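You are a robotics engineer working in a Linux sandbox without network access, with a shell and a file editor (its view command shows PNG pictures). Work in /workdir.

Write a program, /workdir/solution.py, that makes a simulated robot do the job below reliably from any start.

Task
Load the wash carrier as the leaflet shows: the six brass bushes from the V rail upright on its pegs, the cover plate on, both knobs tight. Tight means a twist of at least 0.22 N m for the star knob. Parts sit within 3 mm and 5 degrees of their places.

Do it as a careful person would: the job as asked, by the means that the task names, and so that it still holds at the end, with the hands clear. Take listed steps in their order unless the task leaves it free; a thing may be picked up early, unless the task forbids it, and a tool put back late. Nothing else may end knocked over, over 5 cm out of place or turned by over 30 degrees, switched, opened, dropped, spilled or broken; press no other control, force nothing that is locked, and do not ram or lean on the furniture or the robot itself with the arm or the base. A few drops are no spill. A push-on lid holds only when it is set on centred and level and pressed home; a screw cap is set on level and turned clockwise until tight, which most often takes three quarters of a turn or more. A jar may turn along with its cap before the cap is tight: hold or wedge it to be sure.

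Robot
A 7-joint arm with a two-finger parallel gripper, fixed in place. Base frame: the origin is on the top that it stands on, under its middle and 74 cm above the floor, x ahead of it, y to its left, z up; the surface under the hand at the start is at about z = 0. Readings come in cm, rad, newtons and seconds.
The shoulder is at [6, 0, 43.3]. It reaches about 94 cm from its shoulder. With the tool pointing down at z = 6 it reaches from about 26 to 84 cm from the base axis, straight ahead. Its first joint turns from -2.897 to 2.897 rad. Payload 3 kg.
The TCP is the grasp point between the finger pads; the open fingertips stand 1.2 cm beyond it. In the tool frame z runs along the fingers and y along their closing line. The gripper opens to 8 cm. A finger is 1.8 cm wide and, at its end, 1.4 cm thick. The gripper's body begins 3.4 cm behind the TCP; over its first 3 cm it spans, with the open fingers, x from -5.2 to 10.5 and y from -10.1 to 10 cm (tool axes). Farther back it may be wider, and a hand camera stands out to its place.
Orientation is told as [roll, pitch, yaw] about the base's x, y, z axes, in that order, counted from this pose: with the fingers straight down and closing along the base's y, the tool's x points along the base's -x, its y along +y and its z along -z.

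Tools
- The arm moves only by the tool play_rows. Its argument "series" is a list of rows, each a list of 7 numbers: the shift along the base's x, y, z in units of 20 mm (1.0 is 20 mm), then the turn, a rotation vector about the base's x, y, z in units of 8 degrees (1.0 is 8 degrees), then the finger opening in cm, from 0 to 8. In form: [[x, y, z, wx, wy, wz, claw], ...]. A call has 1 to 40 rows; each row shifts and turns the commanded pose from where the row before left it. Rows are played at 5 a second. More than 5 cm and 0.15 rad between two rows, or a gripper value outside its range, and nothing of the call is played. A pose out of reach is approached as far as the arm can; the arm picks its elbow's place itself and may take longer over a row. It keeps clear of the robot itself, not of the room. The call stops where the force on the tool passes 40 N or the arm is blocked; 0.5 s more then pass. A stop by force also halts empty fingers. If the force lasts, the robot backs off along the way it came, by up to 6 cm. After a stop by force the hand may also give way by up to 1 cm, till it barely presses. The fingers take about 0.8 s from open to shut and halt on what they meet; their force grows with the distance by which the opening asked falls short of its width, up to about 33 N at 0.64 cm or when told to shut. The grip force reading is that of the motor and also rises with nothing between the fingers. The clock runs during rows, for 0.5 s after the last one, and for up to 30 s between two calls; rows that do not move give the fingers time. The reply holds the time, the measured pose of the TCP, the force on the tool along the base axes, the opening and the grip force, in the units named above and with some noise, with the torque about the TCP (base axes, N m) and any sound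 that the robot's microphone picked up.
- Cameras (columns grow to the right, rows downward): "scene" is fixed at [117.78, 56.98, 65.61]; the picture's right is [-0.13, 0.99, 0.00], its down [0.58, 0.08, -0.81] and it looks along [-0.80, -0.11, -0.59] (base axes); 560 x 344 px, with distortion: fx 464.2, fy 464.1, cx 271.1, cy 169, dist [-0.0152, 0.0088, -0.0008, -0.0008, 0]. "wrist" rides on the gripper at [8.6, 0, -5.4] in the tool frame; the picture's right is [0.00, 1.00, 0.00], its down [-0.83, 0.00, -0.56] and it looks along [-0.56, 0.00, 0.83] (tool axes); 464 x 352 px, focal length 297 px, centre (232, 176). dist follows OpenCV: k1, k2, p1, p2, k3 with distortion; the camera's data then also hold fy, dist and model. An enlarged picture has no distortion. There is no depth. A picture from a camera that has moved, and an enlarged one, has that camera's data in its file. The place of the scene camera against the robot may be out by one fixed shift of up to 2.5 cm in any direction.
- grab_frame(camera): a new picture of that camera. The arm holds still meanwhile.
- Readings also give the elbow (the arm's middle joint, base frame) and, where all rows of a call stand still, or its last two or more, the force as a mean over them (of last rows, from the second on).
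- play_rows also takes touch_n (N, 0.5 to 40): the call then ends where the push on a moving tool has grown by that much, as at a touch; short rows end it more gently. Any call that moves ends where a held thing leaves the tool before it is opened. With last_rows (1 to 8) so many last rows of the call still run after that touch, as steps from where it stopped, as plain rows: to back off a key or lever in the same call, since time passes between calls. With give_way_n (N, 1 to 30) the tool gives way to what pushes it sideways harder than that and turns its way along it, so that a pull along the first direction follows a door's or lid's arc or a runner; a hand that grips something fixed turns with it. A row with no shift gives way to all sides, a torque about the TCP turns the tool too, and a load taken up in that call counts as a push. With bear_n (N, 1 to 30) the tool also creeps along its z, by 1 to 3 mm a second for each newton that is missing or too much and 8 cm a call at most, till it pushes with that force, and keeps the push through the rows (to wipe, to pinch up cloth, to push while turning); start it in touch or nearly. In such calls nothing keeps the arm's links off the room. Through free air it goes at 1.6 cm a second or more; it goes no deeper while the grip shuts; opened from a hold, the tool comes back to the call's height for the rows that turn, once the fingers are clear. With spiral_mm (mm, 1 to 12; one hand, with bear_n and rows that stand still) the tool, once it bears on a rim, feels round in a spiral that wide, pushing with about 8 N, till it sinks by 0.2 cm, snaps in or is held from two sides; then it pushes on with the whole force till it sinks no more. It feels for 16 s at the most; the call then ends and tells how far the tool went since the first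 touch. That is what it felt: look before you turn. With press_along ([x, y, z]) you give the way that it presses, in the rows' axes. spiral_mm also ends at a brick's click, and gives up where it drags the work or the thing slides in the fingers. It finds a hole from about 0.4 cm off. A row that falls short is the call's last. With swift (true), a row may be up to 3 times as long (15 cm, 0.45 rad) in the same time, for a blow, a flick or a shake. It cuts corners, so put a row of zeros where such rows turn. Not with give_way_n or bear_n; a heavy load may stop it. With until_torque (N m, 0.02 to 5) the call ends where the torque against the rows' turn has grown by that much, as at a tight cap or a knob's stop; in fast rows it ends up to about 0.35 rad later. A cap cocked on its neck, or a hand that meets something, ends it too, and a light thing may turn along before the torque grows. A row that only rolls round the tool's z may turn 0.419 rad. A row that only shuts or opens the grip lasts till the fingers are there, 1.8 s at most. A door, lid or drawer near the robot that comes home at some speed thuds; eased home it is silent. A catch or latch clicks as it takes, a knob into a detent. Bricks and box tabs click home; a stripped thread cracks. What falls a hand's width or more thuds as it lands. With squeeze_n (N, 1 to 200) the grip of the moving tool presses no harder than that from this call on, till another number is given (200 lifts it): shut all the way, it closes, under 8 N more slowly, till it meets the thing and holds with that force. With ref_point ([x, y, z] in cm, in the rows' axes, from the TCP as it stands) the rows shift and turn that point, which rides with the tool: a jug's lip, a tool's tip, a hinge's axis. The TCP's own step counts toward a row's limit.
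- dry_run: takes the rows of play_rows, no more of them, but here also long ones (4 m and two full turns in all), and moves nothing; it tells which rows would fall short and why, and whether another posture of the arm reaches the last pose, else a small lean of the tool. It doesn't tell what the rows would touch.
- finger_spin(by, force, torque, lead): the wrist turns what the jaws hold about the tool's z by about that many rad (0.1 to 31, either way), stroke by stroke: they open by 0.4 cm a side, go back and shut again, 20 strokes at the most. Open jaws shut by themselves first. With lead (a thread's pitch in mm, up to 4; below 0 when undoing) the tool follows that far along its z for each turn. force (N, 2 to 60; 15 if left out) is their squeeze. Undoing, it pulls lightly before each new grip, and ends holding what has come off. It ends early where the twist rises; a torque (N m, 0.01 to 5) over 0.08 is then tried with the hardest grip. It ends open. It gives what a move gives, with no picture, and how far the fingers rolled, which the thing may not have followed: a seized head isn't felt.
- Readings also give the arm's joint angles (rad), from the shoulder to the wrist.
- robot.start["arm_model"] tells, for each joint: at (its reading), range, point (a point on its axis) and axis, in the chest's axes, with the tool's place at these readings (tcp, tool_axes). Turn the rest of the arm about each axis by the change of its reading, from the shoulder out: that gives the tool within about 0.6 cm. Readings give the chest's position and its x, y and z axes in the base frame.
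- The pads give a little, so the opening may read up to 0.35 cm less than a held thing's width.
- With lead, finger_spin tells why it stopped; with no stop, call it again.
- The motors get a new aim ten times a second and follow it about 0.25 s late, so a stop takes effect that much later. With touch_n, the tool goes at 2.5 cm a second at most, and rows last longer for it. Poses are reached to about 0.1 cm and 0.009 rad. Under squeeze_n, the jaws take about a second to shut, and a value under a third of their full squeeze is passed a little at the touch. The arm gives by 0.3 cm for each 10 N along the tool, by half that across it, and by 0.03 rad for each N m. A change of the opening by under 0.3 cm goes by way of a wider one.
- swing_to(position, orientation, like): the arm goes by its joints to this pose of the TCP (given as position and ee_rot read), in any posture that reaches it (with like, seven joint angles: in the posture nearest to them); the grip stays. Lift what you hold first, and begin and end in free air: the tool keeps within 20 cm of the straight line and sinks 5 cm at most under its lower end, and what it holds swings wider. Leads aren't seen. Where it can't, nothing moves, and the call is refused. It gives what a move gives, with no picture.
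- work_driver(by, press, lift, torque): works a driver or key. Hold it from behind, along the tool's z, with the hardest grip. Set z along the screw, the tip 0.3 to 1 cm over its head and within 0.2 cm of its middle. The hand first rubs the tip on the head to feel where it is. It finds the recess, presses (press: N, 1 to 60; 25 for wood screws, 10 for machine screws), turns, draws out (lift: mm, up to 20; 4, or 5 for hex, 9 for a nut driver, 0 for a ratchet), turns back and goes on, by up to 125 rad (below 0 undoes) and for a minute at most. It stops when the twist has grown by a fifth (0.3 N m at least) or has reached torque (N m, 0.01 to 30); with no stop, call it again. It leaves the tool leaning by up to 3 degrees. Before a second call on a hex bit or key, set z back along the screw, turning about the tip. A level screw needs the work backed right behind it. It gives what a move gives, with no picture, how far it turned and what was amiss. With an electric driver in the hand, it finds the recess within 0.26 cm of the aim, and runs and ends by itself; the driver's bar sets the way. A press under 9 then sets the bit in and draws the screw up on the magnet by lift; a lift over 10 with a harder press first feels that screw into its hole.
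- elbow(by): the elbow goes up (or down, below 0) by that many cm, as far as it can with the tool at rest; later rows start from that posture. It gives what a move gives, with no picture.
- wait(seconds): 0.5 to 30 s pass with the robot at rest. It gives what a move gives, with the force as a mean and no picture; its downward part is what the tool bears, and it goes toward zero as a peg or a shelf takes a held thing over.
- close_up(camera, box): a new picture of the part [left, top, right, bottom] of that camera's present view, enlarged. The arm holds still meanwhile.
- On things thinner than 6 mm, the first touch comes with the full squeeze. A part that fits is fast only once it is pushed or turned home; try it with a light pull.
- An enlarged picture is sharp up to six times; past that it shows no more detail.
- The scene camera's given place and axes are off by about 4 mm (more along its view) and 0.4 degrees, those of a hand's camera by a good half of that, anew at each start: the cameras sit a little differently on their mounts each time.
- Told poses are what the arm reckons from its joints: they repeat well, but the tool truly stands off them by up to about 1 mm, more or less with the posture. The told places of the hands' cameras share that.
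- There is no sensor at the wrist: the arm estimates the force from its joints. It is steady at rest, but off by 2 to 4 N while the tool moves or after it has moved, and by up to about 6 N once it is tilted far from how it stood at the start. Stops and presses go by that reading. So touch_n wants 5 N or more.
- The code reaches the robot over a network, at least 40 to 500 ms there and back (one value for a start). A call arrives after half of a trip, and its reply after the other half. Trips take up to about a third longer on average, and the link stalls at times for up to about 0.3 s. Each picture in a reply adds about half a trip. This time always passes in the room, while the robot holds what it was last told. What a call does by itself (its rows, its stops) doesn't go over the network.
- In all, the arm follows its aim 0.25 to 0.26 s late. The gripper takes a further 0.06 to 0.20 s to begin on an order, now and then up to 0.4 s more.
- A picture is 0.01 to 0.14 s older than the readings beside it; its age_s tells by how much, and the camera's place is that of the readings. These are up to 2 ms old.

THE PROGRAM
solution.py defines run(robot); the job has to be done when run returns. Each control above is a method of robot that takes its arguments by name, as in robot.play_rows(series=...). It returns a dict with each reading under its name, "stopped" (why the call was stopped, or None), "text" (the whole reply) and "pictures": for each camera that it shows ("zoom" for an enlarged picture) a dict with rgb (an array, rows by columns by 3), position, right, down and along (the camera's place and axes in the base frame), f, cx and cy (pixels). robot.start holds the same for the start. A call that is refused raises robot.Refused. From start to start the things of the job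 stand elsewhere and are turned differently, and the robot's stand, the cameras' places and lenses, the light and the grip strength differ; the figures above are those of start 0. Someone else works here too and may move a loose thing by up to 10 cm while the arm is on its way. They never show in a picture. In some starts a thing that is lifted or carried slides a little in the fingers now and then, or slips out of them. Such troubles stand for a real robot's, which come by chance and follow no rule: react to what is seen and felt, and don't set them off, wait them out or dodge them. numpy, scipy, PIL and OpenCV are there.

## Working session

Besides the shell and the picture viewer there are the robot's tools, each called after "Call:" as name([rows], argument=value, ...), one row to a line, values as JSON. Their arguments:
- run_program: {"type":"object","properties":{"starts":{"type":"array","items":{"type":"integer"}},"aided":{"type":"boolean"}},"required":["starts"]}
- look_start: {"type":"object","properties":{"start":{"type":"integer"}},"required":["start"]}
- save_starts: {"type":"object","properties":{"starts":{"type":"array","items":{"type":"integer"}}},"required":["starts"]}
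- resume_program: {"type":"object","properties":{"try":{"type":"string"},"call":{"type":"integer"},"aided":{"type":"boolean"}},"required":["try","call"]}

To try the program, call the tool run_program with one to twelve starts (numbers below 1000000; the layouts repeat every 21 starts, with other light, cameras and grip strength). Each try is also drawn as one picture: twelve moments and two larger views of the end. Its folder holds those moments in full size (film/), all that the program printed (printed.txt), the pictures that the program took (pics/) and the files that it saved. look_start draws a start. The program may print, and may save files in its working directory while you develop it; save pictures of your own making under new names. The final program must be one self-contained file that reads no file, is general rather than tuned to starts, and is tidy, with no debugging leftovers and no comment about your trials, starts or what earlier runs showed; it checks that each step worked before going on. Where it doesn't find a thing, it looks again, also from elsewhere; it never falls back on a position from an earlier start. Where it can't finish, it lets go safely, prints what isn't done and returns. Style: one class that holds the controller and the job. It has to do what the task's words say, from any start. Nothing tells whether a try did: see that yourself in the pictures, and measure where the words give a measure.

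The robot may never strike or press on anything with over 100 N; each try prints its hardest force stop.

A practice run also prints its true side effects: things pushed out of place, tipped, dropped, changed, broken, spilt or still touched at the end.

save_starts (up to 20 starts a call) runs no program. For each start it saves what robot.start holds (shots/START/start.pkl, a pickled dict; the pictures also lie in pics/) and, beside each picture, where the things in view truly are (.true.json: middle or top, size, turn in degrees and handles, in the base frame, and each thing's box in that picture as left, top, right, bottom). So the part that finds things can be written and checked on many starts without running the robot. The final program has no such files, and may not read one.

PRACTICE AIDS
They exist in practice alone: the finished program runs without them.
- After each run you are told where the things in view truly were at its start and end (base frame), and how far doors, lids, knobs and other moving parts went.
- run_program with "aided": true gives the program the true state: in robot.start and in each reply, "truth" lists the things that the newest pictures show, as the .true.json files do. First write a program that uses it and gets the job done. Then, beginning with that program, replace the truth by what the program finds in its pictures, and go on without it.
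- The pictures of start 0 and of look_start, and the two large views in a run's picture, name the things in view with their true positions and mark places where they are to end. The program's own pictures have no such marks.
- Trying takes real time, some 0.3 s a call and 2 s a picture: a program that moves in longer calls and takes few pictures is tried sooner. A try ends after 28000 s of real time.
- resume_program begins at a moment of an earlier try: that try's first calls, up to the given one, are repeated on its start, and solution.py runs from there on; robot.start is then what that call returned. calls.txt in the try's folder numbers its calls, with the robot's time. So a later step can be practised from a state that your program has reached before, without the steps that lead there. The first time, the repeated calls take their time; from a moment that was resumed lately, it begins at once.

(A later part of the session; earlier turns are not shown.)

```bash
cd /workdir && cat src/20_vision.py src/30_find.py
```

```text
    # ------------------------------------------------------------------ pictures

    def as_view(self, picture):
        axes = Rotation.from_matrix(np.c_[picture['right'], picture['down'], picture['along']]).as_matrix()
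        view = {'rgb': picture['rgb'].astype(np.float32) * self.gain, 'told': pose(picture['position'], axes),
                'focal': picture['f'], 'centre': np.array([picture['cx'], picture['cy']]) - 0.5,
                'open': np.ones(picture['rgb'].shape[:2], np.float32)}
        half = self.gap / 2
        parts = [((-1.3, half - 0.2, -0.9), (1.3, half + 1.8, 1.5)), ((-1.4, half + 0.5, -1.6), (1.4, half + 2.3, -0.4)),
                 ((-1.4, half + 0.7, -3.6), (1.4, half + 3.0, -1.6))]
        view['open'] = self.uncovered(view, [block(self.tool @ pose(rotation=turn(UP, side)), *part)
                                             for part in parts for side in (0, np.pi)])
        return view

    def picture(self):
        self.view = self.as_view(self.robot.grab_frame(camera='wrist')['pictures']['wrist'])
        return self.view

    def close_up(self, target, radius):
        """An enlarged picture of what lies within a radius of a point."""
        plain = {**self.view, 'told': self.tool @ self.camera_on_tool}
        size = np.array(plain['rgb'].shape[1::-1])
        depth = place(inverse(self.eye(plain)), target)[2]
        half = np.clip(plain['focal'] * radius / depth * size / size[1], size / 12, size / 2)
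        middle = np.clip(self.project(plain, target), half, size - half)
        box = np.r_[middle - half, middle + half].round().astype(int).tolist()
        return self.as_view(self.robot.close_up(camera='wrist', box=box)['pictures']['zoom'])

    def balance(self, view):
        """Sets the colour gains by the table's green mat, for this picture and those to come."""
        red, green, blue = np.moveaxis(view['rgb'], 2, 0)
        mat = (greenness(view['rgb']) > 0.13) & (green > 1.07 * np.maximum(red, blue)) & (view['open'] > 0)
        if mat.mean() > 0.1:
            mat &= green > 0.85 * np.percentile(green[mat], 70)
            gain = MAT_COLOUR / np.median(view['rgb'][mat], 0)
            view['rgb'], self.gain = view['rgb'] * gain, self.gain * gain
        return view

    def eye(self, view):
        """Where the camera truly was, as far as its mount has been calibrated."""
        return view['told'] @ self.mount

    def project(self, view, points, eye=None):
        local = place(inverse(self.eye(view) if eye is None else eye), points)
        return local[..., :2] / np.maximum(local[..., 2:], 0.05) * view['focal'] + view['centre']

    @staticmethod
    def sample(image, pixels):
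        """An image's values at pixel positions; zero outside it."""
        maps = np.clip(pixels, -9, 9999).reshape(-1, 2).astype(np.float32)
        count = len(maps)
        maps = np.pad(maps, ((0, -count % 512 if count else 512), (0, 0))).reshape(-1, 512, 2)
        values = cv2.remap(image, maps, None, cv2.INTER_LINEAR)
        return values.reshape(-1, *image.shape[2:])[:count].reshape(*pixels.shape[:-1], *image.shape[2:])

    def uncovered(self, view, solids):
        """The mask of the pixels that neither the fingers nor the solids cover."""
        mask = view['open'].copy()
        for solid in solids:
            corners = corners_of(solid)
            ahead = place(inverse(self.eye(view)), corners)[:, 2] > 1.0
            if ahead.sum() > 2:
                outline = cv2.convexHull(np.clip(self.project(view, corners[ahead]), -3e4, 3e4).round().astype(np.int32))
                cv2.fillConvexPoly(mask, outline, 0)
        return mask

    def in_sight(self, view, points, solids=()):
        """Which points the picture shows, with neither the fingers nor one of the solids in front of them."""
        seen = self.sample(view['open'], self.project(view, points)) > 0.99
        if len(solids) and seen.any():
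            way = self.eye(view)[:3, 3] - points[seen]
            steps = np.minimum(np.r_[np.arange(0.7, 12, 0.7), np.arange(12, 40, 2.0)],
                               np.linalg.norm(way, axis=1)[:, None])
            seen[seen] = distance_to(solids, points[seen][:, None] + steps[..., None] * unit(way)[:, None]).min(1) > 0.25
        return seen

    def look_options(self, target, distance, headings, slants, cost):
        """Poses from which the wrist camera sees a point a little above its picture's middle.

        A slant is the angle between the line of sight and the vertical; each heading costs that much more than the
        one before it.
        """
        sight = self.camera_on_tool[:3, :3] @ unit((0, -0.12, 1))
        own_slant = np.arctan2(-sight[0], sight[2])
        options = []
        for order, heading in enumerate(headings):
            for rank, slant in enumerate(slants):
                rotation = tool_pose((0, 0, 0), heading, slant - own_slant)[:3, :3]
                position = target - rotation @ (sight * distance + self.camera_on_tool[:3, 3])
                options.append({'cost': cost * order + 0.7 * rank, 'poses': [pose(position, rotation)]})
        return options

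    def look_from(self, target, distance, headings=None, slants=(0.0, 15 * DEG, 30 * DEG), cost=0.0):
        """Takes the wrist camera to where it sees a point; gives the picture, or None if there is no such place."""
        headings = np.arange(8) * np.pi / 4 if headings is None else headings
        options = self.look_options(np.asarray(target, float), distance, headings, slants, cost)
        return self.picture() if self.go(self.plans(options, self.opening, load=self.load, least=2.0)) else None

    # ------------------------------------------------------------------ matching shapes

    def chart(self, views, height, wanted, unwanted=None, solids=()):
        """A map of the table at a height: 1 for one kind of surface, -1 for another (or any other), else 0."""
        total = weight = 0
        for view in views:
            classes, seen = colour_classes(view['rgb']), self.uncovered(view, solids)
            against = 1 - classes[wanted] if unwanted is None else classes[unwanted]
            pixels = self.project(view, CHART + UP * height)
            total = total + self.sample((classes[wanted] - against) * seen, pixels)
            weight = weight + self.sample(seen, pixels)
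        return total / np.maximum(weight, 1)

    @staticmethod
    def match(chart, half, radius, rim, allowed=True):
        """The pose at which a rounded rectangle stands out best from a rim around it, and how well, up to 1."""
        steps = span(np.ceil(np.hypot(*half) + radius + rim), CELL)
        cells = np.stack(np.meshgrid(steps, steps, 0.0, indexing='ij'), -1)[:, :, 0]
        best = None, -1.0
        for yaw in np.linspace(0, np.pi, int(3 * max(half)) + 1, endpoint=False):
            distance = distance_to([(flat(0, 0, yaw), np.array([*half, 9.0]), radius)], cells)
            inside, outside = distance < 0, (distance > CELL) & (distance < rim)
            scores = cv2.filter2D(chart, -1, (inside / inside.sum() - outside / outside.sum()) / 2) * allowed
            cell = np.unravel_index(scores.argmax(), scores.shape)
            if scores[cell] > best[1]:
                best = flat(*CHART[cell][:2], yaw), scores[cell]
        return best

    def best_of(self, views, parts, frames, depth, cap=50.0, solids=()):
        """Of several poses, the one with the greatest step in shade across a thing's outline, and that step, up to 1.

        `parts` pairs outlines with the shades that fall across them; an outline gives the edge points, in the thing's
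        axes, that a camera at some point sees. With no shade, any step in colour counts. The step is taken a depth
        inside and outside the outline.
        """
        scores = 0
        for outline, shade in parts:
            total = count = sought = 0
            for view in views:
                edge = outline(place(inverse(frames[len(frames) // 2]), self.eye(view)[:3, 3]))
                sides = (edge[:, None, :3] + depth * np.array([[-1], [1]]) * edge[:, None, 6:]).reshape(-1, 3)
                pixels = self.project(view, sides @ frames[:, :3, :3].transpose(0, 2, 1) + frames[:, None, :3, 3])
                image = cv2.GaussianBlur(view['rgb'], (0, 0), 1.0)
                values = self.sample(image if shade is None else shade(image), pixels)
                steps = values[:, 0::2] - values[:, 1::2]
                seen = self.sample(self.uncovered(view, solids), pixels) > 0.99
                seen = seen[:, 0::2] & seen[:, 1::2]
                steps = np.linalg.norm(steps, axis=2) if shade is None else steps
                total, count = total + (np.clip(steps / cap, -1, 1) * seen).sum(1), count + seen.sum(1)
                sought = max(sought, len(edge))
            scores = scores + total / np.maximum(count, max(0.25 * sought, 0.8 * count.max(), 8)) / len(parts)
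        return frames[scores.argmax()], scores.max()

    def find_edges(self, view, edge, shade, reach):
        """Looks across an edge, given in the base frame, for where the shade falls most steeply.

        With no shade, any step in colour counts. Gives the pixels, the directions across, and the steps' heights.
        """
        pixels = self.project(view, edge[:, :3])
        along = unit(self.project(view, edge[:, :3] + 0.01 * edge[:, 3:6]) - pixels + 1e-12)
        across = along[:, ::-1] * (1, -1)
        across *= np.where((across * (self.project(view, edge[:, :3] + 0.01 * edge[:, 6:]) - pixels)).sum(1) < 0,
                           -1, 1)[:, None]
        offsets = np.arange(-reach - 2, reach + 2.1, 0.5)
        spots = (pixels[:, None, None] + offsets[None, :, None, None] * across[:, None, None]
                 + np.array([-1.0, 0, 1])[None, None, :, None] * along[:, None, None])
        colours = self.sample(view['rgb'], spots).mean(2)
        if shade is None:
            fall = np.linalg.norm(ndimage.gaussian_filter1d(colours, 1.5, 1, 1), axis=2)
        else:
            fall = -ndimage.gaussian_filter1d(shade(colours), 1.5, 1, 1)
        rows = np.arange(len(fall))
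        peak = (fall * np.exp(-0.35 * (offsets / reach) ** 2))[:, 3:-3].argmax(1) + 3
        for _ in range(2):
            peak = np.clip(peak + np.sign(fall[rows, peak + 1] - fall[rows, peak - 1]).astype(int)
                           * (np.maximum(fall[rows, peak + 1], fall[rows, peak - 1]) > fall[rows, peak]),
                           2, len(offsets) - 3)
        before, top, after = (fall[rows, peak + step] for step in (-1, 0, 1))
        fine = np.clip((after - before) / np.maximum(4 * top - 2 * before - 2 * after, 1e-6), -0.5, 0.5)
        usable = self.sample(view['open'], spots[:, [0, -1], 1]).min(1) > 0.99
        return (pixels + (offsets[peak] + 0.5 * fine)[:, None] * across, across,
                np.where(usable & (top >= np.maximum(before, after)), 6 * top, 0.0))

    def fit(self, views, parts, frame, doubt, reaches, solids=(), mount_doubt=(0,) * 6):
        """Moves a thing's outline onto the edges in the pictures.

        `doubt` tells by how much the thing may be off along and about its axes; `reaches` are the search widths in cm,
        round by round. With a `mount_doubt` the camera's mount is fitted too. Gives the pose and the share of the
        outline that lies on edges.
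        """
        doubt = np.r_[doubt, mount_doubt].astype(float)
        free, values = doubt > 0, np.zeros(12)
        share = 0.0
        for reach in reaches:
            found, sought = [], 0
            for view, (outline, shade) in itertools.product(views, parts):
                now, seen = frame @ nudge(values), {**view, 'told': view['told'] @ nudge(values[6:])}
                local = outline(place(inverse(now), self.eye(seen)[:3, 3]))
                local = local[self.in_sight(seen, place(now, local[:, :3]), solids)]
                if len(local) < 3:
                    continue
                edge = np.c_[place(now, local[:, :3]), local[:, 3:6] @ now[:3, :3].T, local[:, 6:] @ now[:3, :3].T]
                scale = view['focal'] / np.median(place(inverse(self.eye(seen)), edge[:, :3])[:, 2])
                pixels, across, height = self.find_edges(seen, edge, shade, max(2.0, round(reach * scale)))
                good = height > 10
                sought += len(local)
                found.append((view, local[good, :3], pixels[good], across[good], max(0.5, 0.025 * scale)))
            if sum(len(item[1]) for item in found) < 10:
                return frame, 0.0

            def misses(guess):
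                values[free] = guess * doubt[free]
                now, mount = frame @ nudge(values), nudge(values[6:]) @ self.mount
                return np.concatenate([
                    ((self.project(view, place(now, points), view['told'] @ mount) - pixels) * across).sum(1) / slack
                    for view, points, pixels, across, slack in found] + [guess])

            result = least_squares(misses, values[free] / doubt[free], loss='cauchy', f_scale=max(1.0, 4 * reach),
                                   max_nfev=12)
            share = (np.abs(misses(result.x)[:-free.sum()]) < 2).sum() / sought
        if share > 0.7:
            self.mount = nudge(values[6:]) @ self.mount
        return frame @ nudge(values), share

    # ------------------------------------------------------------------ outlines, as seen from a point

    @staticmethod
    def turned_away(edge, eye):
        """The part of a top edge below which the wall faces away from the camera."""
        return edge[((eye - edge[:, :3]) * edge[:, 6:]).sum(1) < 0.3]

    def carrier_outline(self, eye):
        return self.turned_away(polygon_edge(rectangle(CARRIER_HALF), CARRIER_TOP, 0.5, 0.6), eye)

    def cover_outline(self, eye):
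        edges = [polygon_edge(rectangle(COVER_HALF), COVER_THICKNESS, 0.5, 0.6)]
        edges += [circle_edge(COVER_HOLE, COVER_THICKNESS, peg, 24, hole=True) for peg in PEGS]
        return self.turned_away(np.vstack(edges), eye)

    @staticmethod
    def leaflet_outline(_eye):
        edge = polygon_edge(rectangle((LEAFLET_HALF_WIDTH, LEAFLET_LENGTH / 2)) + (0, LEAFLET_LENGTH / 2), 0, 1.5, 1)
        return (edge[edge[:, 1] < 20].reshape(-1, 3) @ turn((1, 0, 0), np.pi / 2 - LEAFLET_LEAN).T).reshape(-1, 9)

    @staticmethod
    def rim_outline(eye):
        """The outer and the inner edge of a bush's end face, the one toward its z."""
        edges = []
        for radius, side in ((BUSH_RADIUS, 1), (BUSH_BORE, -1)):
            edge = circle_edge(radius, BUSH_LENGTH / 2 - BUSH_CHAMFER, count=48, hole=side < 0)
            chamfer_hidden = ((eye - edge[:, :3]) * (edge[:, 6:] + UP)).sum(1) < 0
            edge[chamfer_hidden, :3] += BUSH_CHAMFER * (UP - edge[chamfer_hidden, 6:])
            edges.append(edge)
        return np.vstack(edges)

    @staticmethod
    def bore_outline(eye):
        """The far end of a bush's bore, as far as it shows through the near end."""
< truncated lines 257-298 >
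...bearing in np.arctan2(offset[1], offset[0]) + np.array([0, -0.7, 0.7, -1.4, 1.4, -2.1, 2.1]):
            target = place(flat(*self.shoulder[:2], bearing), (44, 0, 0))
            view = self.look_from(target, 62, bearing + np.array([1, -1, 0]) * np.pi / 2, (0, 10 * DEG), 0.5)
            if view is None:
                continue
            views.append(self.balance(view))
            row, row_score = self.match(self.chart(views, RAIL_AXIS_HEIGHT, 'brass'), (3 * BUSH_PITCH - 0.5, 2.4), 0, 3)
            carrier, carrier_score = self.match(self.chart(views, CARRIER_TOP, 'white', 'mat'), CARRIER_HALF, 0, 2.5)
            if row_score > 0.4 and carrier_score > 0.5:
                self.rail = row if place(inverse(row), carrier[:3, 3])[1] < 0 else row @ flat(0, 0, np.pi)
                return views
        raise RuntimeError('the rail and the carrier were not found')

    def survey(self):
        """Looks at the table from above, from more places while something is missing, and notes what is where."""
        self.move(shifted(self.tool, UP * max(0.0, min(42 - self.tool[2, 3], 10))), speed=15.0)
        first = self.rail is None
        views = self.find_rail() if first else []
        outward = np.sign(place(inverse(self.rail), self.shoulder)[0]) * -1
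        across = yaw_of(self.rail) + np.array([1, -1, 0, 2]) * np.pi / 2
        places = [(-14, -5), (28, -5), (-18, 12), (14, 10), (5, -22), (46, -12), (-34, -18)]
        for count, (along, aside) in enumerate(places):
            view = self.look_from(place(self.rail, (outward * along, aside, 0)), 58, across, cost=1.0)
            if view is not None:
                views.append(self.balance(view))
            if count and views:
                if first:
                    self.fit_rail(views)
                if self.read_table(views):
                    break
        self.need(self.carrier is not None, 'the carrier was not found')
        return views

    def read_table(self, views):
        """Notes what the pictures show; tells whether all that is needed next was among it."""
        self.find_leaflet(views)
        found = self.find_cover(views) & self.find_carrier(views)
        if not found:
            return False
        self.find_bushes(views)
        self.find_knobs(views)
        self.find_free_table(views)
        if len(self.filled) + len(self.bushes) < len(PEGS):
            self.find_stray_bushes(views)
        return (len(self.filled) + len(self.bushes) >= len(PEGS)
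                and (not self.cover_on or len(self.knobs) + len(self.knobs_on) >= len(STUDS)))

    def fit_rail(self, views):
        row = lying(*self.rail[:2, 3], yaw_of(self.rail), RAIL_AXIS_HEIGHT)
        outline = functools.partial(self.flank_outline, half_length=2.5 * BUSH_PITCH + BUSH_LENGTH / 2)
        row, _ = self.best_of(views, [(outline, goldness)],
                              spread(row, span(1, 0.25), [0], span(2, 0.5), [0], span(0.04, 0.01)), 0.4)
        row, _ = self.fit(views, [(outline, goldness)], row, (1, 0, 1, 0, 0.05, 0), (0.6, 0.4))
        self.rail = flat(*row[:2, 3], np.arctan2(row[1, 2], row[0, 2]))

    def find_leaflet(self, views):
        """Finds the leaflet's stand behind the rail; if it doesn't show, it is taken to stand close behind it."""
        frames = spread(self.rail @ pose((0, 16, 0)), span(20, 2), span(12, 1.2), [0], [0], [0], span(0.44, 0.04))
        leaflet, score = self.best_of(views, [(self.leaflet_outline, whiteness)], frames, 1.2, 60.0)
        if score > 0.4:
            self.leaflet, _ = self.fit(views, [(self.leaflet_outline, whiteness)], leaflet, (2, 2, 0, 0, 0, 0.1),
                                       (1.5, 0.7))
        elif self.leaflet is None:
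            self.leaflet = self.rail @ pose((0, 5, 0))

    def find_cover(self, views):
        """Finds the cover, on the table or higher up, and notes whether it is seated on the carrier."""
        best, best_share = None, 0.45
        for height in (0.0, COVER_SEAT, 4.0):
            cover, score = self.match(self.chart(views, height + COVER_THICKNESS, 'blue'), COVER_HALF, 0, 2.5)
            if score > 0.4 and best_share < 0.7:
                cover, share = self.fit_cover(views, shifted(cover, UP * height), height > 0, (1.5, 0.8, 0.4))
                if share > best_share:
                    best, best_share = cover, share
        if best is not None:
            self.cover = best
        return best is not None

    def fit_cover(self, views, cover, raised, reaches=(0.8, 0.4, 0.2)):
        doubt = (1, 1, 1, 0.1, 0.1, 0.1) if raised else (1, 1, 0, 0, 0, 0.1)
        return self.fit(views, [(self.cover_outline, blueness)], cover, doubt, reaches,
                        [block(cover, (*np.negative(HANDLE_HALF), 0.8), (*HANDLE_HALF, HANDLE_TOP))])

    def find_carrier(self, views):
        """Finds the carrier, by the cover where that lies on it."""
        covered = self.cover is not None and self.cover[2, 3] > COVER_SEAT - 1.0
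        if covered:
            carrier = level(self.cover)
        else:
            carrier, score = self.match(self.chart(views, CARRIER_TOP, 'white', 'mat'), CARRIER_HALF, 0, 2.5)
            if score < 0.35:
                return False
        before = self.rail if self.carrier is None else self.carrier
        carrier = flat(*carrier[:2, 3], yaw_of(before) + wrap(yaw_of(carrier) - yaw_of(before), np.pi))
        seated = covered and self.cover[2, 3] < COVER_SEAT + 0.5 and tilt_of(self.cover) < 2 * DEG
        if seated or self.carrier is None or not covered:
            self.carrier = carrier
        self.cover_on = seated
        return covered or self.fit_carrier(views, (1.2, 0.6, 0.3))

    def fit_carrier(self, views, reaches=(0.6, 0.3, 0.2), hidden_by=(), mount_doubt=(0,) * 6):
        """Corrects the carrier's place by its outline; tells whether the outline was found."""
        carrier, share = self.fit(views, [(self.carrier_outline, whiteness)], self.carrier, (1, 1, 0, 0, 0, 0.1), reaches,
                                  self.solids(('table', 'carrier')) + list(hidden_by), mount_doubt)
        if share > 0.55:
            self.carrier = carrier
        return share > 0.55

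    def calibrate(self):
        """Finds how the wrist camera sits on its mount, from pictures of the carrier taken from all sides."""
        middle, views = place(self.carrier, (0, 0, CARRIER_TOP)), []
        for side, distance, slant in ((1, 29, 0), (0, 33, 25), (-1, 27, 0), (2, 30, 20)):
            views.append(self.look_from(middle, distance, [yaw_of(self.carrier) + side * np.pi / 2],
                                        np.array([slant, slant + 10, slant - 12]) * DEG))
        views = [view for view in views if view is not None]
        self.need(len(views) > 1, 'the camera could not be taken round the carrier')
        shares = [self.fit([view], [(self.carrier_outline, whiteness)], self.carrier, (0.3, 0.3, 0.3, 0, 0, 0.01),
                           (0.8, 0.4, 0.3))[1] for view in views]
        self.need(min(shares) > 0.5, 'the carrier has been moved')
        self.need(self.fit_carrier(views, (0.8, 0.4, 0.2, 0.2), mount_doubt=(0.2,) * 3 + (0.004,) * 3),
                  'the carrier has been moved')
        self.calibrated = True

    def seat(self, peg):
        """The pose of a bush on a peg."""
        return self.carrier @ pose((*PEGS[peg], CARRIER_TOP + BUSH_LENGTH / 2))

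    def find_bushes(self, views):
        """Notes which pegs bear a bush and where bushes lie in the rail."""
        if self.cover[2, 3] < COVER_SEAT - 1.0:
            self.filled = [peg for peg in range(len(PEGS)) if self.bears_bush(views, peg)]
        along = span(RAIL_HALF_LENGTH, 0.2)
        points = place(self.rail, np.stack(np.meshgrid(along, span(1.6, 0.4), RAIL_AXIS_HEIGHT + 0.6), -1)[:, :, 0])
        brass = np.ones(len(along))
        for view in views:
            pixels = self.project(view, points)
            seen = self.sample(view['open'], pixels).min(0) > 0.99
            values = np.sort(self.sample(colour_classes(view['rgb'])['brass'], pixels), 0)[-3]
            brass = np.where(seen, np.minimum(brass, values), brass)
        stretches, _ = ndimage.label(ndimage.binary_closing(np.pad(brass > 0.4, 20), np.ones(13))[20:-20])
        self.bushes = []
        for (stretch,) in ndimage.find_objects(stretches):
            start, end = along[stretch][[0, -1]]
            count = int(round((end - start + 0.5) / BUSH_PITCH))
            for middle in (start + end) / 2 + BUSH_PITCH * (np.arange(count) - (count - 1) / 2):
                self.bushes.append(lying(*place(self.rail, (middle, 0, 0))[:2], yaw_of(self.rail), RAIL_AXIS_HEIGHT))
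        self.bushes.sort(key=lambda bush: -np.linalg.norm(bush[:3, 3] - self.shoulder))

    def bears_bush(self, views, peg):
        """Whether the rim of a bush shows where it would be on a peg."""
        rim = place(self.seat(peg), ring((BUSH_RADIUS + BUSH_BORE) / 2, BUSH_LENGTH / 2))
        views = [view for view in views if self.in_sight(view, rim).mean() > 0.8]
        if not views:
            return peg in self.filled
        view = max(views, key=lambda one: unit(self.eye(one)[:3, 3] - rim.mean(0))[2])
        brass = self.sample(colour_classes(view['rgb'])['brass'], self.project(view, rim))
        return brass[self.in_sight(view, rim)].mean() > (0.3 if peg in self.filled else 0.65)

    def find_stray_bushes(self, views):
        """Takes a closer look at brass that shows neither in the rail nor on the pegs."""
        grown = [(frame, half + 0.6, radius) for frame, half, radius in self.solids(('table', 'carrier', 'rail', 'plate'))]
        brass = ndimage.uniform_filter(np.maximum(self.chart(views, 4.0, 'brass', 'mat', grown), 0), 11)
        brass *= np.linalg.norm((CHART - self.shoulder)[..., :2], axis=2) < 88
        for _ in range(3):
            cell = np.unravel_index(brass.argmax(), brass.shape)
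            if brass[cell] < 0.08 or len(self.filled) + len(self.bushes) >= len(PEGS):
                return
            brass *= np.linalg.norm(CHART - CHART[cell], axis=2) > 6.5
            view = self.look_from(CHART[cell] + UP * 4, 30)
            bush = None if view is None else self.recognise_bush(view, CHART[cell])
            if bush is not None and all(apart(bush, other)[0] > 4 for other in self.bushes):
                self.bushes.insert(0, bush)

    def recognise_bush(self, view, spot):
        """The pose of a bush that stands or lies near a spot, or None."""
        floor = CARRIER_TOP * (distance_to([block(self.carrier, (*np.negative(CARRIER_HALF), -1), (*CARRIER_HALF, 1))],
                                           spot[None])[0] < 0)
        steps = span(3.5, 0.25)
        upright, rim_score = self.best_of([view], [(self.rim_outline, goldness)],
                                          spread(pose(spot + UP * (floor + BUSH_LENGTH / 2)), steps, steps), 0.25)
        if rim_score > 0.55:
            return self.fit([view], [(self.rim_outline, goldness)], upright, (1, 1, 0, 0, 0, 0), (0.3, 0.2))[0]
        steps = span(3.2, 0.4)
        bush, score = max((self.best_of([view], [(self.flank_outline, goldness)],
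                                        spread(lying(*spot[:2], yaw, floor + BUSH_RADIUS), steps, [0], steps), 0.6)
                           for yaw in np.arange(0, 180, 7.5) * DEG), key=lambda found: found[1])
        if score > 0.5:
            return self.fit([view], [(self.flank_outline, goldness)], bush, (1, 0, 1, 0, 0.2, 0), (0.6, 0.4))[0]
        return None

    def within_bench(self):
        """For each cell of the chart, how far it lies inside the outline round all that stands on the table."""
        feet = [corners_of(solid) for solid in self.solids(('table', 'clutter', 'stand'))]
        hull = cv2.convexHull(((np.vstack([ring(10.0), *feet]) - CHART[0, 0])[:, 1::-1] / CELL).round().astype(np.int32))
        inside = cv2.fillConvexPoly(np.zeros(CHART.shape[:2], np.uint8), hull, 1)
        return CELL * (cv2.distanceTransform(inside, cv2.DIST_L2, 3) - cv2.distanceTransform(1 - inside, cv2.DIST_L2, 3))

    def find_knobs(self, views):
        """Notes dark round spots on the mat as knobs; each is checked from close by before it is gripped."""
        self.knobs = []
        dark = self.chart(views, 1.6, 'dark', 'mat', self.solids(('table', 'clutter')))
        allowed = self.within_bench() > -14
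        for _ in range(len(STUDS) - len(self.knobs_on)):
            for other in [knob[:3, 3] for knob in self.knobs] + self.false_knobs:
                allowed &= np.linalg.norm(CHART - other, axis=2) > 3.0
            knob, score = self.match(dark, (0, 0), 1.7, 1.8, allowed)
            if score > 0.4:
                self.knobs.append(knob)

    def find_free_table(self, views):
        """Notes where the bare mat shows, and, the first time, what else lies about."""
        solids = self.solids(('table', 'clutter'))
        mat = self.chart(views, 0.0, 'mat', solids=solids)
        self.mat = mat > 0
        if self.clutter is None:
            grown = [(frame, half + 1.0, radius) for frame, half, radius in solids]
            other = (self.chart(views, 1.5, 'mat', solids=grown) < -0.3) & (self.chart(views, 1.5, 'dark', solids=grown) < 0)
            blobs, count = ndimage.label(ndimage.binary_opening(ndimage.binary_closing(other, iterations=2), iterations=2))
            self.clutter = []
            for label in range(1, count + 1):
                centre, size, angle = cv2.minAreaRect(CHART[blobs == label][:, :2].astype(np.float32))
                if min(size) > 2.5 and max(size) < 35 and np.linalg.norm(centre - self.shoulder[:2]) < 100:
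                    half = np.array(size) / 2 + 0.5
                    self.clutter.append(block(flat(*centre, angle * DEG), (*-half, 0), (*half, 5.5)))

    def free_spots(self, radius):
        """Places on the bare mat with that much room round them, each with a cost, the best first."""
        bare = CELL * cv2.distanceTransform(ndimage.binary_closing(self.mat).astype(np.uint8), cv2.DIST_L2, 5)
        reach = np.linalg.norm((CHART - self.shoulder)[..., :2], axis=2)
        inside = self.within_bench()
        usable = (bare > radius) & (inside > -3) & (reach > 22) & (reach < 77)
        spots = CHART[usable]
        room = np.minimum(distance_to(self.solids(('table',)), spots + UP * 0.4), bare[usable] + 1.0) - radius
        costs = (0.35 * np.maximum(5 - room, 0) + 0.2 * np.maximum(2 - inside[usable], 0)
                 + 0.04 * np.maximum(np.abs(reach[usable] - 50) - 14, 0)
                 + 0.02 * np.linalg.norm(spots - self.carrier[:3, 3], axis=1)
                 + 1.0 * (place(inverse(self.rail), spots)[:, 1] > 0))
        costs[room < 1.2] = np.inf
        found = []
        while len(found) < 24 and np.isfinite(costs).any():
            best = costs.argmin()
            found.append((spots[best, :2], costs[best]))
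            costs[np.linalg.norm(spots - spots[best], axis=1) < 3.2] = np.inf
        return found
```

```bash
cd /workdir && sed -n 250,300p src/20_vision.py; sed -n 1,14p src/30_find.py; cat src/40_job.py
```

```text
            edge[chamfer_hidden, :3] += BUSH_CHAMFER * (UP - edge[chamfer_hidden, 6:])
            edges.append(edge)
        return np.vstack(edges)

    @staticmethod
    def bore_outline(eye):
        """The far end of a bush's bore, as far as it shows through the near end."""
        edge = circle_edge(BUSH_BORE, BUSH_CHAMFER - BUSH_LENGTH / 2, count=48)
        way = eye - edge[:, :3]
        at_rim = edge[:, :3] + way * (BUSH_LENGTH - 2 * BUSH_CHAMFER) / way[:, 2:]
        return edge[np.hypot(*at_rim[:, :2].T) < BUSH_BORE - 0.2]

    @staticmethod
    def flank_outline(eye, half_length=BUSH_LENGTH / 2):
        """The silhouette of a bush."""
        bearing = np.arctan2(eye[1], eye[0])
        opening = np.arccos(min(BUSH_RADIUS / np.hypot(*eye[:2]), 1.0))
        edges = []
        for angle in (bearing - opening, bearing + opening):
            outward = np.array([np.cos(angle), np.sin(angle), 0])
            points = outward * BUSH_RADIUS + UP * span(half_length - 0.4, 0.35)[:, None]
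            edges.append(np.c_[points, np.tile(np.r_[UP, outward], (len(points), 1))])
        for end in (-1, 1):
            edge = circle_edge(BUSH_RADIUS, end * (half_length - BUSH_CHAMFER), count=36)
            wall_shows = ((eye - edge[:, :3]) * edge[:, 6:]).sum(1) > 0
            face_shows = end * eye[2] > half_length
            if not face_shows:
                edge[:, 6:] = UP * end
            edges.append(edge[wall_shows != face_shows])
        return np.vstack(edges)

    @staticmethod
    def hole_outline(_eye):
        """The mouth of a knob's hole."""
        return circle_edge(KNOB_HOLE, KNOB_HEIGHT, count=24)

    @staticmethod
    def star_outline(_eye):
        """The edge of a knob's top face; its points lie on its x."""
        corners = ring(1.0, 0.0, 24)[:, :2] * np.tile(KNOB_PROFILE, 6)[:, None]
        return polygon_edge(corners, KNOB_HEIGHT, 9, 0.14)

    # ------------------------------------------------------------------ finding things

    def find_rail(self):
        """Looks round from high up for the row of bushes and the carrier; the rail's y points away from the carrier."""
        offset = self.tool[:3, 3] - self.shoulder
        views = []
        for bearing in np.arctan2(offset[1], offset[0]) + np.array([0, -0.7, 0.7, -1.4, 1.4, -2.1, 2.1]):
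            target = place(flat(*self.shoulder[:2], bearing), (44, 0, 0))
            view = self.look_from(target, 62, bearing + np.array([1, -1, 0]) * np.pi / 2, (0, 10 * DEG), 0.5)
            if view is None:
                continue
            views.append(self.balance(view))
            row, row_score = self.match(self.chart(views, RAIL_AXIS_HEIGHT, 'brass'), (3 * BUSH_PITCH - 0.5, 2.4), 0, 3)
            carrier, carrier_score = self.match(self.chart(views, CARRIER_TOP, 'white', 'mat'), CARRIER_HALF, 0, 2.5)

    # ------------------------------------------------------------------ holding things

    def take(self, name, position, up=UP, **options):
        """Shuts the fingers on a thing, which they centre and square, and checks by their gap that they hold it."""
        self.grip(0, **options)
        self.need(abs(self.gap - WIDTH[name]) < 0.5, f'the fingers did not shut properly on the {name}')
        up = unit(self.tool[:3, :3].T @ up * (1, 0, 1))
        self.holding = name
        self.hold(pose(place(inverse(self.tool), position) * (1, 0, 1), np.c_[np.cross((0, 1, 0), up), (0, 1, 0), up]))

    def hold(self, held):
        """Notes the pose of the thing in the hand, in the tool's axes."""
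        self.held, self.load = held, place(held, SURFACE[self.holding])

    def release(self, opening):
        self.holding, self.held, self.load = None, None, np.zeros((0, 3))
        self.grip(opening)

    def measure_held(self, view):
        """Finds where the thing now sits between the pads; tells whether it was recognised."""
        upright = abs(self.held[2, 2]) > 0.93
        parts, depth, doubt = {
            'bush': ([(self.rim_outline, goldness), (self.flank_outline, None) if upright else (self.bore_outline, blueness)],
                     0.12, (0.3, 0.03, 0.3, 0.01, 0.1, 0)),
            'cover': ([(self.cover_outline, blueness)], 0.15, (0.3, 0.05, 0.3, 0.03, 0.1, 0.02)),
            'knob': ([(self.hole_outline, darkness), (self.star_outline, None)], 0.1, (0.3, 0.02, 0.2, 0.01, 0.1, 0.02)),
        }[self.holding]
        thing, score = max((self.best_of([view], parts, self.tool @ spread(pose(rotation=turn((0, 1, 0), pitch)), span(1.0, 0.1),
                                                                          [0], span(1.0, 0.2)) @ self.held, depth, 20.0)
                            for pitch in span(0.5, 0.05)), key=lambda found: found[1])
        thing, share = self.fit([view], parts, thing, doubt, (0.15, 0.1))
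        if score > 0.4 and share > 0.3:
            self.hold(inverse(self.tool) @ thing)
        return score > 0.4 and share > 0.3

    def lower(self, target, careful, beyond=0.0):
        """Goes down to a pose, the last cm by touch; gives how far above it the tool stopped."""
        if self.tool[2, 3] - target[2, 3] > careful + 0.5 or apart(self.tool, shifted(target, UP * careful))[1] > 0.02:
            self.need(self.move(shifted(target, UP * careful), speed=7.0), 'the way down was not free')
        self.move(shifted(target, -UP * beyond), speed=2.5, touch_n=TOUCH)
        return self.tool[2, 3] - target[2, 3]

    def set_down(self, goal, careful):
        """Lowers the thing in the hand to a pose; gives how far above it the thing stopped."""
        if self.lower(goal @ inverse(self.held), careful, 0.2) > 0.3:
            self.measure_held(self.picture())
        return (self.tool @ self.held)[2, 3] - goal[2, 3]

    def is_bare(self, view, spot, radius):
        """Whether a picture shows nothing but the mat round a spot, as far as the thing in the hand lets it."""
        points = np.vstack([ring(share * radius, 0.0, 24, spot) for share in (0.3, 0.7, 1.1)])
        outside = self.uncovered(view, [] if self.held is None else [post(self.tool @ self.held, (0, 0), *BODY[self.holding])])
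        pixels = self.project(view, points)
        seen = self.sample(outside, pixels) > 0.99
        return (self.sample(greenness(view['rgb']), pixels)[seen] < 0.06).sum() < 6

    def standing_option(self, spot, cost, heading):
        """How to stand the thing in the hand on a spot, let go, and come upright over it.

        Where the hand can't lean far enough, the thing is set on its edge, from which it settles by itself.
        """
        radius, bottom, _ = BODY[self.holding]
        short = max(0.0, np.arctan2(self.held[0, 2], -self.held[2, 2]) - 66 * DEG)
        goal = flat(*spot, heading) @ pose((-radius, 0, 0), turn((0, 1, 0), -short)) @ pose((radius, 0, -bottom))
        down, again = goal @ inverse(self.held), tool_pose((*spot, GRIP_HEIGHT[self.holding]), heading)
        return {'cost': cost, 'place': (spot, cost, heading), 'goal': goal,
                'poses': [shifted(down, UP * 9), down, down @ pose((0, 0, -0.5 - 5 * short)), again, shifted(again, UP * 9)]}

    def stand(self):
        """Stands the bush or knob in the hand on the table and leaves the open hand upright round it."""
        name, radius = self.holding, BODY[self.holding][0]
        for _ in range(5):
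            plans = self.plans([self.standing_option(*place_) for place_ in self.good_places], OPENING[name])
            if not plans or plans[0]['cost'] > 8:
                plans = self.plans([self.standing_option(spot, cost, heading) for spot, cost in self.free_spots(radius)
                                    for heading in np.arange(16) * np.pi / 8], OPENING[name])
            self.good_places = [plan['place'] for plan in plans[:16]]
            plan = self.go(plans)
            self.need(plan, f'there is no place to stand the {name}')
            spot, view, before = plan['place'][0], self.picture(), self.held
            self.measure_held(view)
            if not self.is_bare(view, spot, radius):
                self.mat &= np.linalg.norm(CHART[..., :2] - spot, axis=2) > radius + 2
                self.good_places = []
            elif apart(before, self.held)[1] < 6 * DEG:
                break
        plan = self.standing_option(*plan['place'])
        self.need(self.set_down(plan['goal'], 2.5) < 0.7, f'something is in the way of standing the {name}')
        back, again = self.tool @ inverse(plan['poses'][1]) @ plan['poses'][2], plan['poses'][3]
        self.release(OPENING[name])
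        (self.bushes if name == 'bush' else self.knobs).insert(0, flat(*spot, plan['place'][2], -BODY[name][1]))
        self.need(self.move(back, again), 'the hand did not come upright')

    # ------------------------------------------------------------------ the bushes

    def load_bush(self, peg):
        self.need(self.bushes, 'a bush is missing')
        if tilt_of(self.bushes[0]) > 45 * DEG:
            self.pick_lying_bush()
            self.stand()
        else:
            self.reach_standing_bush()
        bush = self.find_rim(self.picture(), self.bushes[0], 1.5)
        self.need(bush is not None, 'the bush does not stand where it was put')
        grasp = tool_pose(bush[:3, 3] + UP * (GRIP_HEIGHT['bush'] - BUSH_LENGTH / 2), self.heading(self.tool))
        if apart(self.tool, grasp)[0] > 0.2:
            self.move(grasp, speed=2.5, touch_n=TOUCH)
        self.take('bush', bush[:3, 3])
        self.bushes.pop(0)
        self.move(shifted(grasp, UP * 9))
        self.set_on_peg(peg)

    @staticmethod
    def heading(tool):
        return np.arctan2(-tool[0, 1], tool[1, 1])

    def find_rim(self, view, bush, reach):
        """The pose of an upright bush within some distance of where it is expected, or None."""
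        parts = [(self.rim_outline, goldness)]
        bush, score = self.best_of([view], parts, spread(bush, span(reach, 0.1), span(reach, 0.1)), 0.2)
        return self.fit([view], parts, bush, (0.5, 0.5, 0, 0, 0, 0), (0.2, 0.15))[0] if score > 0.45 else None

    def pick_lying_bush(self):
        """Grips the next bush from one end, leaning along it, so that it can be turned upright."""
        options = []
        for bush in self.bushes[0] @ np.array([pose(), pose(rotation=turn((0, 1, 0), np.pi))]):
            axis = bush[:3, 2]
            for lean, roll in itertools.product((30, 26, 22, 18), (0, -7, 7, -14, 14)):
                grasp = tool_pose(bush[:3, 3] + axis + UP * (0.15 + abs(roll) * 0.01), np.arctan2(-axis[1], -axis[0]),
                                  lean * DEG, roll * DEG) @ pose((0, 0, -0.3))
                options.append({'cost': (30 - lean) * 0.12 + abs(roll) * 0.1, 'bush': bush,
                                'poses': [shifted(grasp, UP * 9), grasp]})
        self.open_to(8.0)
        plan = self.go(self.plans(options, 8.0, ('bush',)))
        self.need(plan, 'the next bush is out of reach')
        view, parts = self.picture(), [(self.rim_outline, None), (self.flank_outline, goldness)]
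        bush, score = self.best_of([view], parts, spread(plan['bush'], span(0.5, 0.1), [0], span(1.5, 0.1)), 0.15)
        self.need(score > 0.45, 'the next bush is not where it was')
        bush, _ = self.fit([view], parts, bush, (0.3, 0.05, 1, 0, 0, 0), (0.2, 0.15))
        shift = (bush[:3, 3] - plan['bush'][:3, 3]) * (1, 1, 0)
        above, grasp = (shifted(one, shift) for one in plan['poses'])
        self.need(self.lower(grasp, 3.5) < 0.4, 'the fingers met something beside the bush')
        self.take('bush', plan['bush'][:3, 3] + shift, bush[:3, 2])
        self.bushes.pop(0)
        self.move(above, speed=7.0)

    def reach_standing_bush(self):
        """Lowers the open hand round the next bush, which stands upright."""
        top = self.bushes[0][:3, 3] + UP * (GRIP_HEIGHT['bush'] - BUSH_LENGTH / 2)
        self.open_to(OPENING['bush'])
        plan = self.go(self.plans([{'cost': 0, 'poses': [tool_pose(top + UP * 8, heading), tool_pose(top, heading)]}
                                   for heading in np.arange(16) * np.pi / 8], self.opening, ('bush',)))
        self.need(plan, 'a standing bush is out of reach')
        bush = self.find_rim(self.picture(), self.bushes[0], 1.5)
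        self.need(bush is not None, 'the standing bush is not where it was')
        grasp, self.bushes[0] = shifted(plan['poses'][1], bush[:3, 3] - self.bushes[0][:3, 3]), bush
        self.need(self.lower(grasp, 3.5) < 0.4, 'the fingers met something beside the bush')

    def set_on_peg(self, peg):
        """Lowers the upright bush in the hand onto a peg and checks that it sits there."""
        def tool_at(heading):
            return self.seat(peg) @ flat(0, 0, heading) @ inverse(self.held)

        plan = self.go(self.plans([{'cost': cost, 'heading': heading, 'poses': [shifted(tool_at(heading), UP * rise), tool_at(heading)]}
                                   for heading in np.arange(8) * np.pi / 4 for rise, cost in ((11, 0), (8.5, 1))],
                                  6.6, ('pegs',)))
        self.need(plan, 'the next peg is out of reach')
        view = self.picture()
        self.measure_held(view)
        self.need(self.fit_carrier([view], hidden_by=[post(self.tool @ self.held, (0, 0), *BODY['bush'])]),
                  'the carrier is not where it was')
        too_high = self.set_down(self.seat(peg) @ flat(0, 0, plan['heading']), 3.8)
        if too_high > 1.3:
            self.move(shifted(self.tool, UP * 7))
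        self.need(too_high <= 1.3, 'the bush does not go onto its peg')
        self.release(6.6)
        self.move(shifted(self.tool, UP * 8))
        self.need(self.find_rim(self.picture(), self.seat(peg), 0.3) is not None, 'the bush does not sit on its peg')
        self.filled.append(peg)

    def open_to(self, opening):
        if abs(self.opening - opening) > 0.05:
            self.grip(opening)
```

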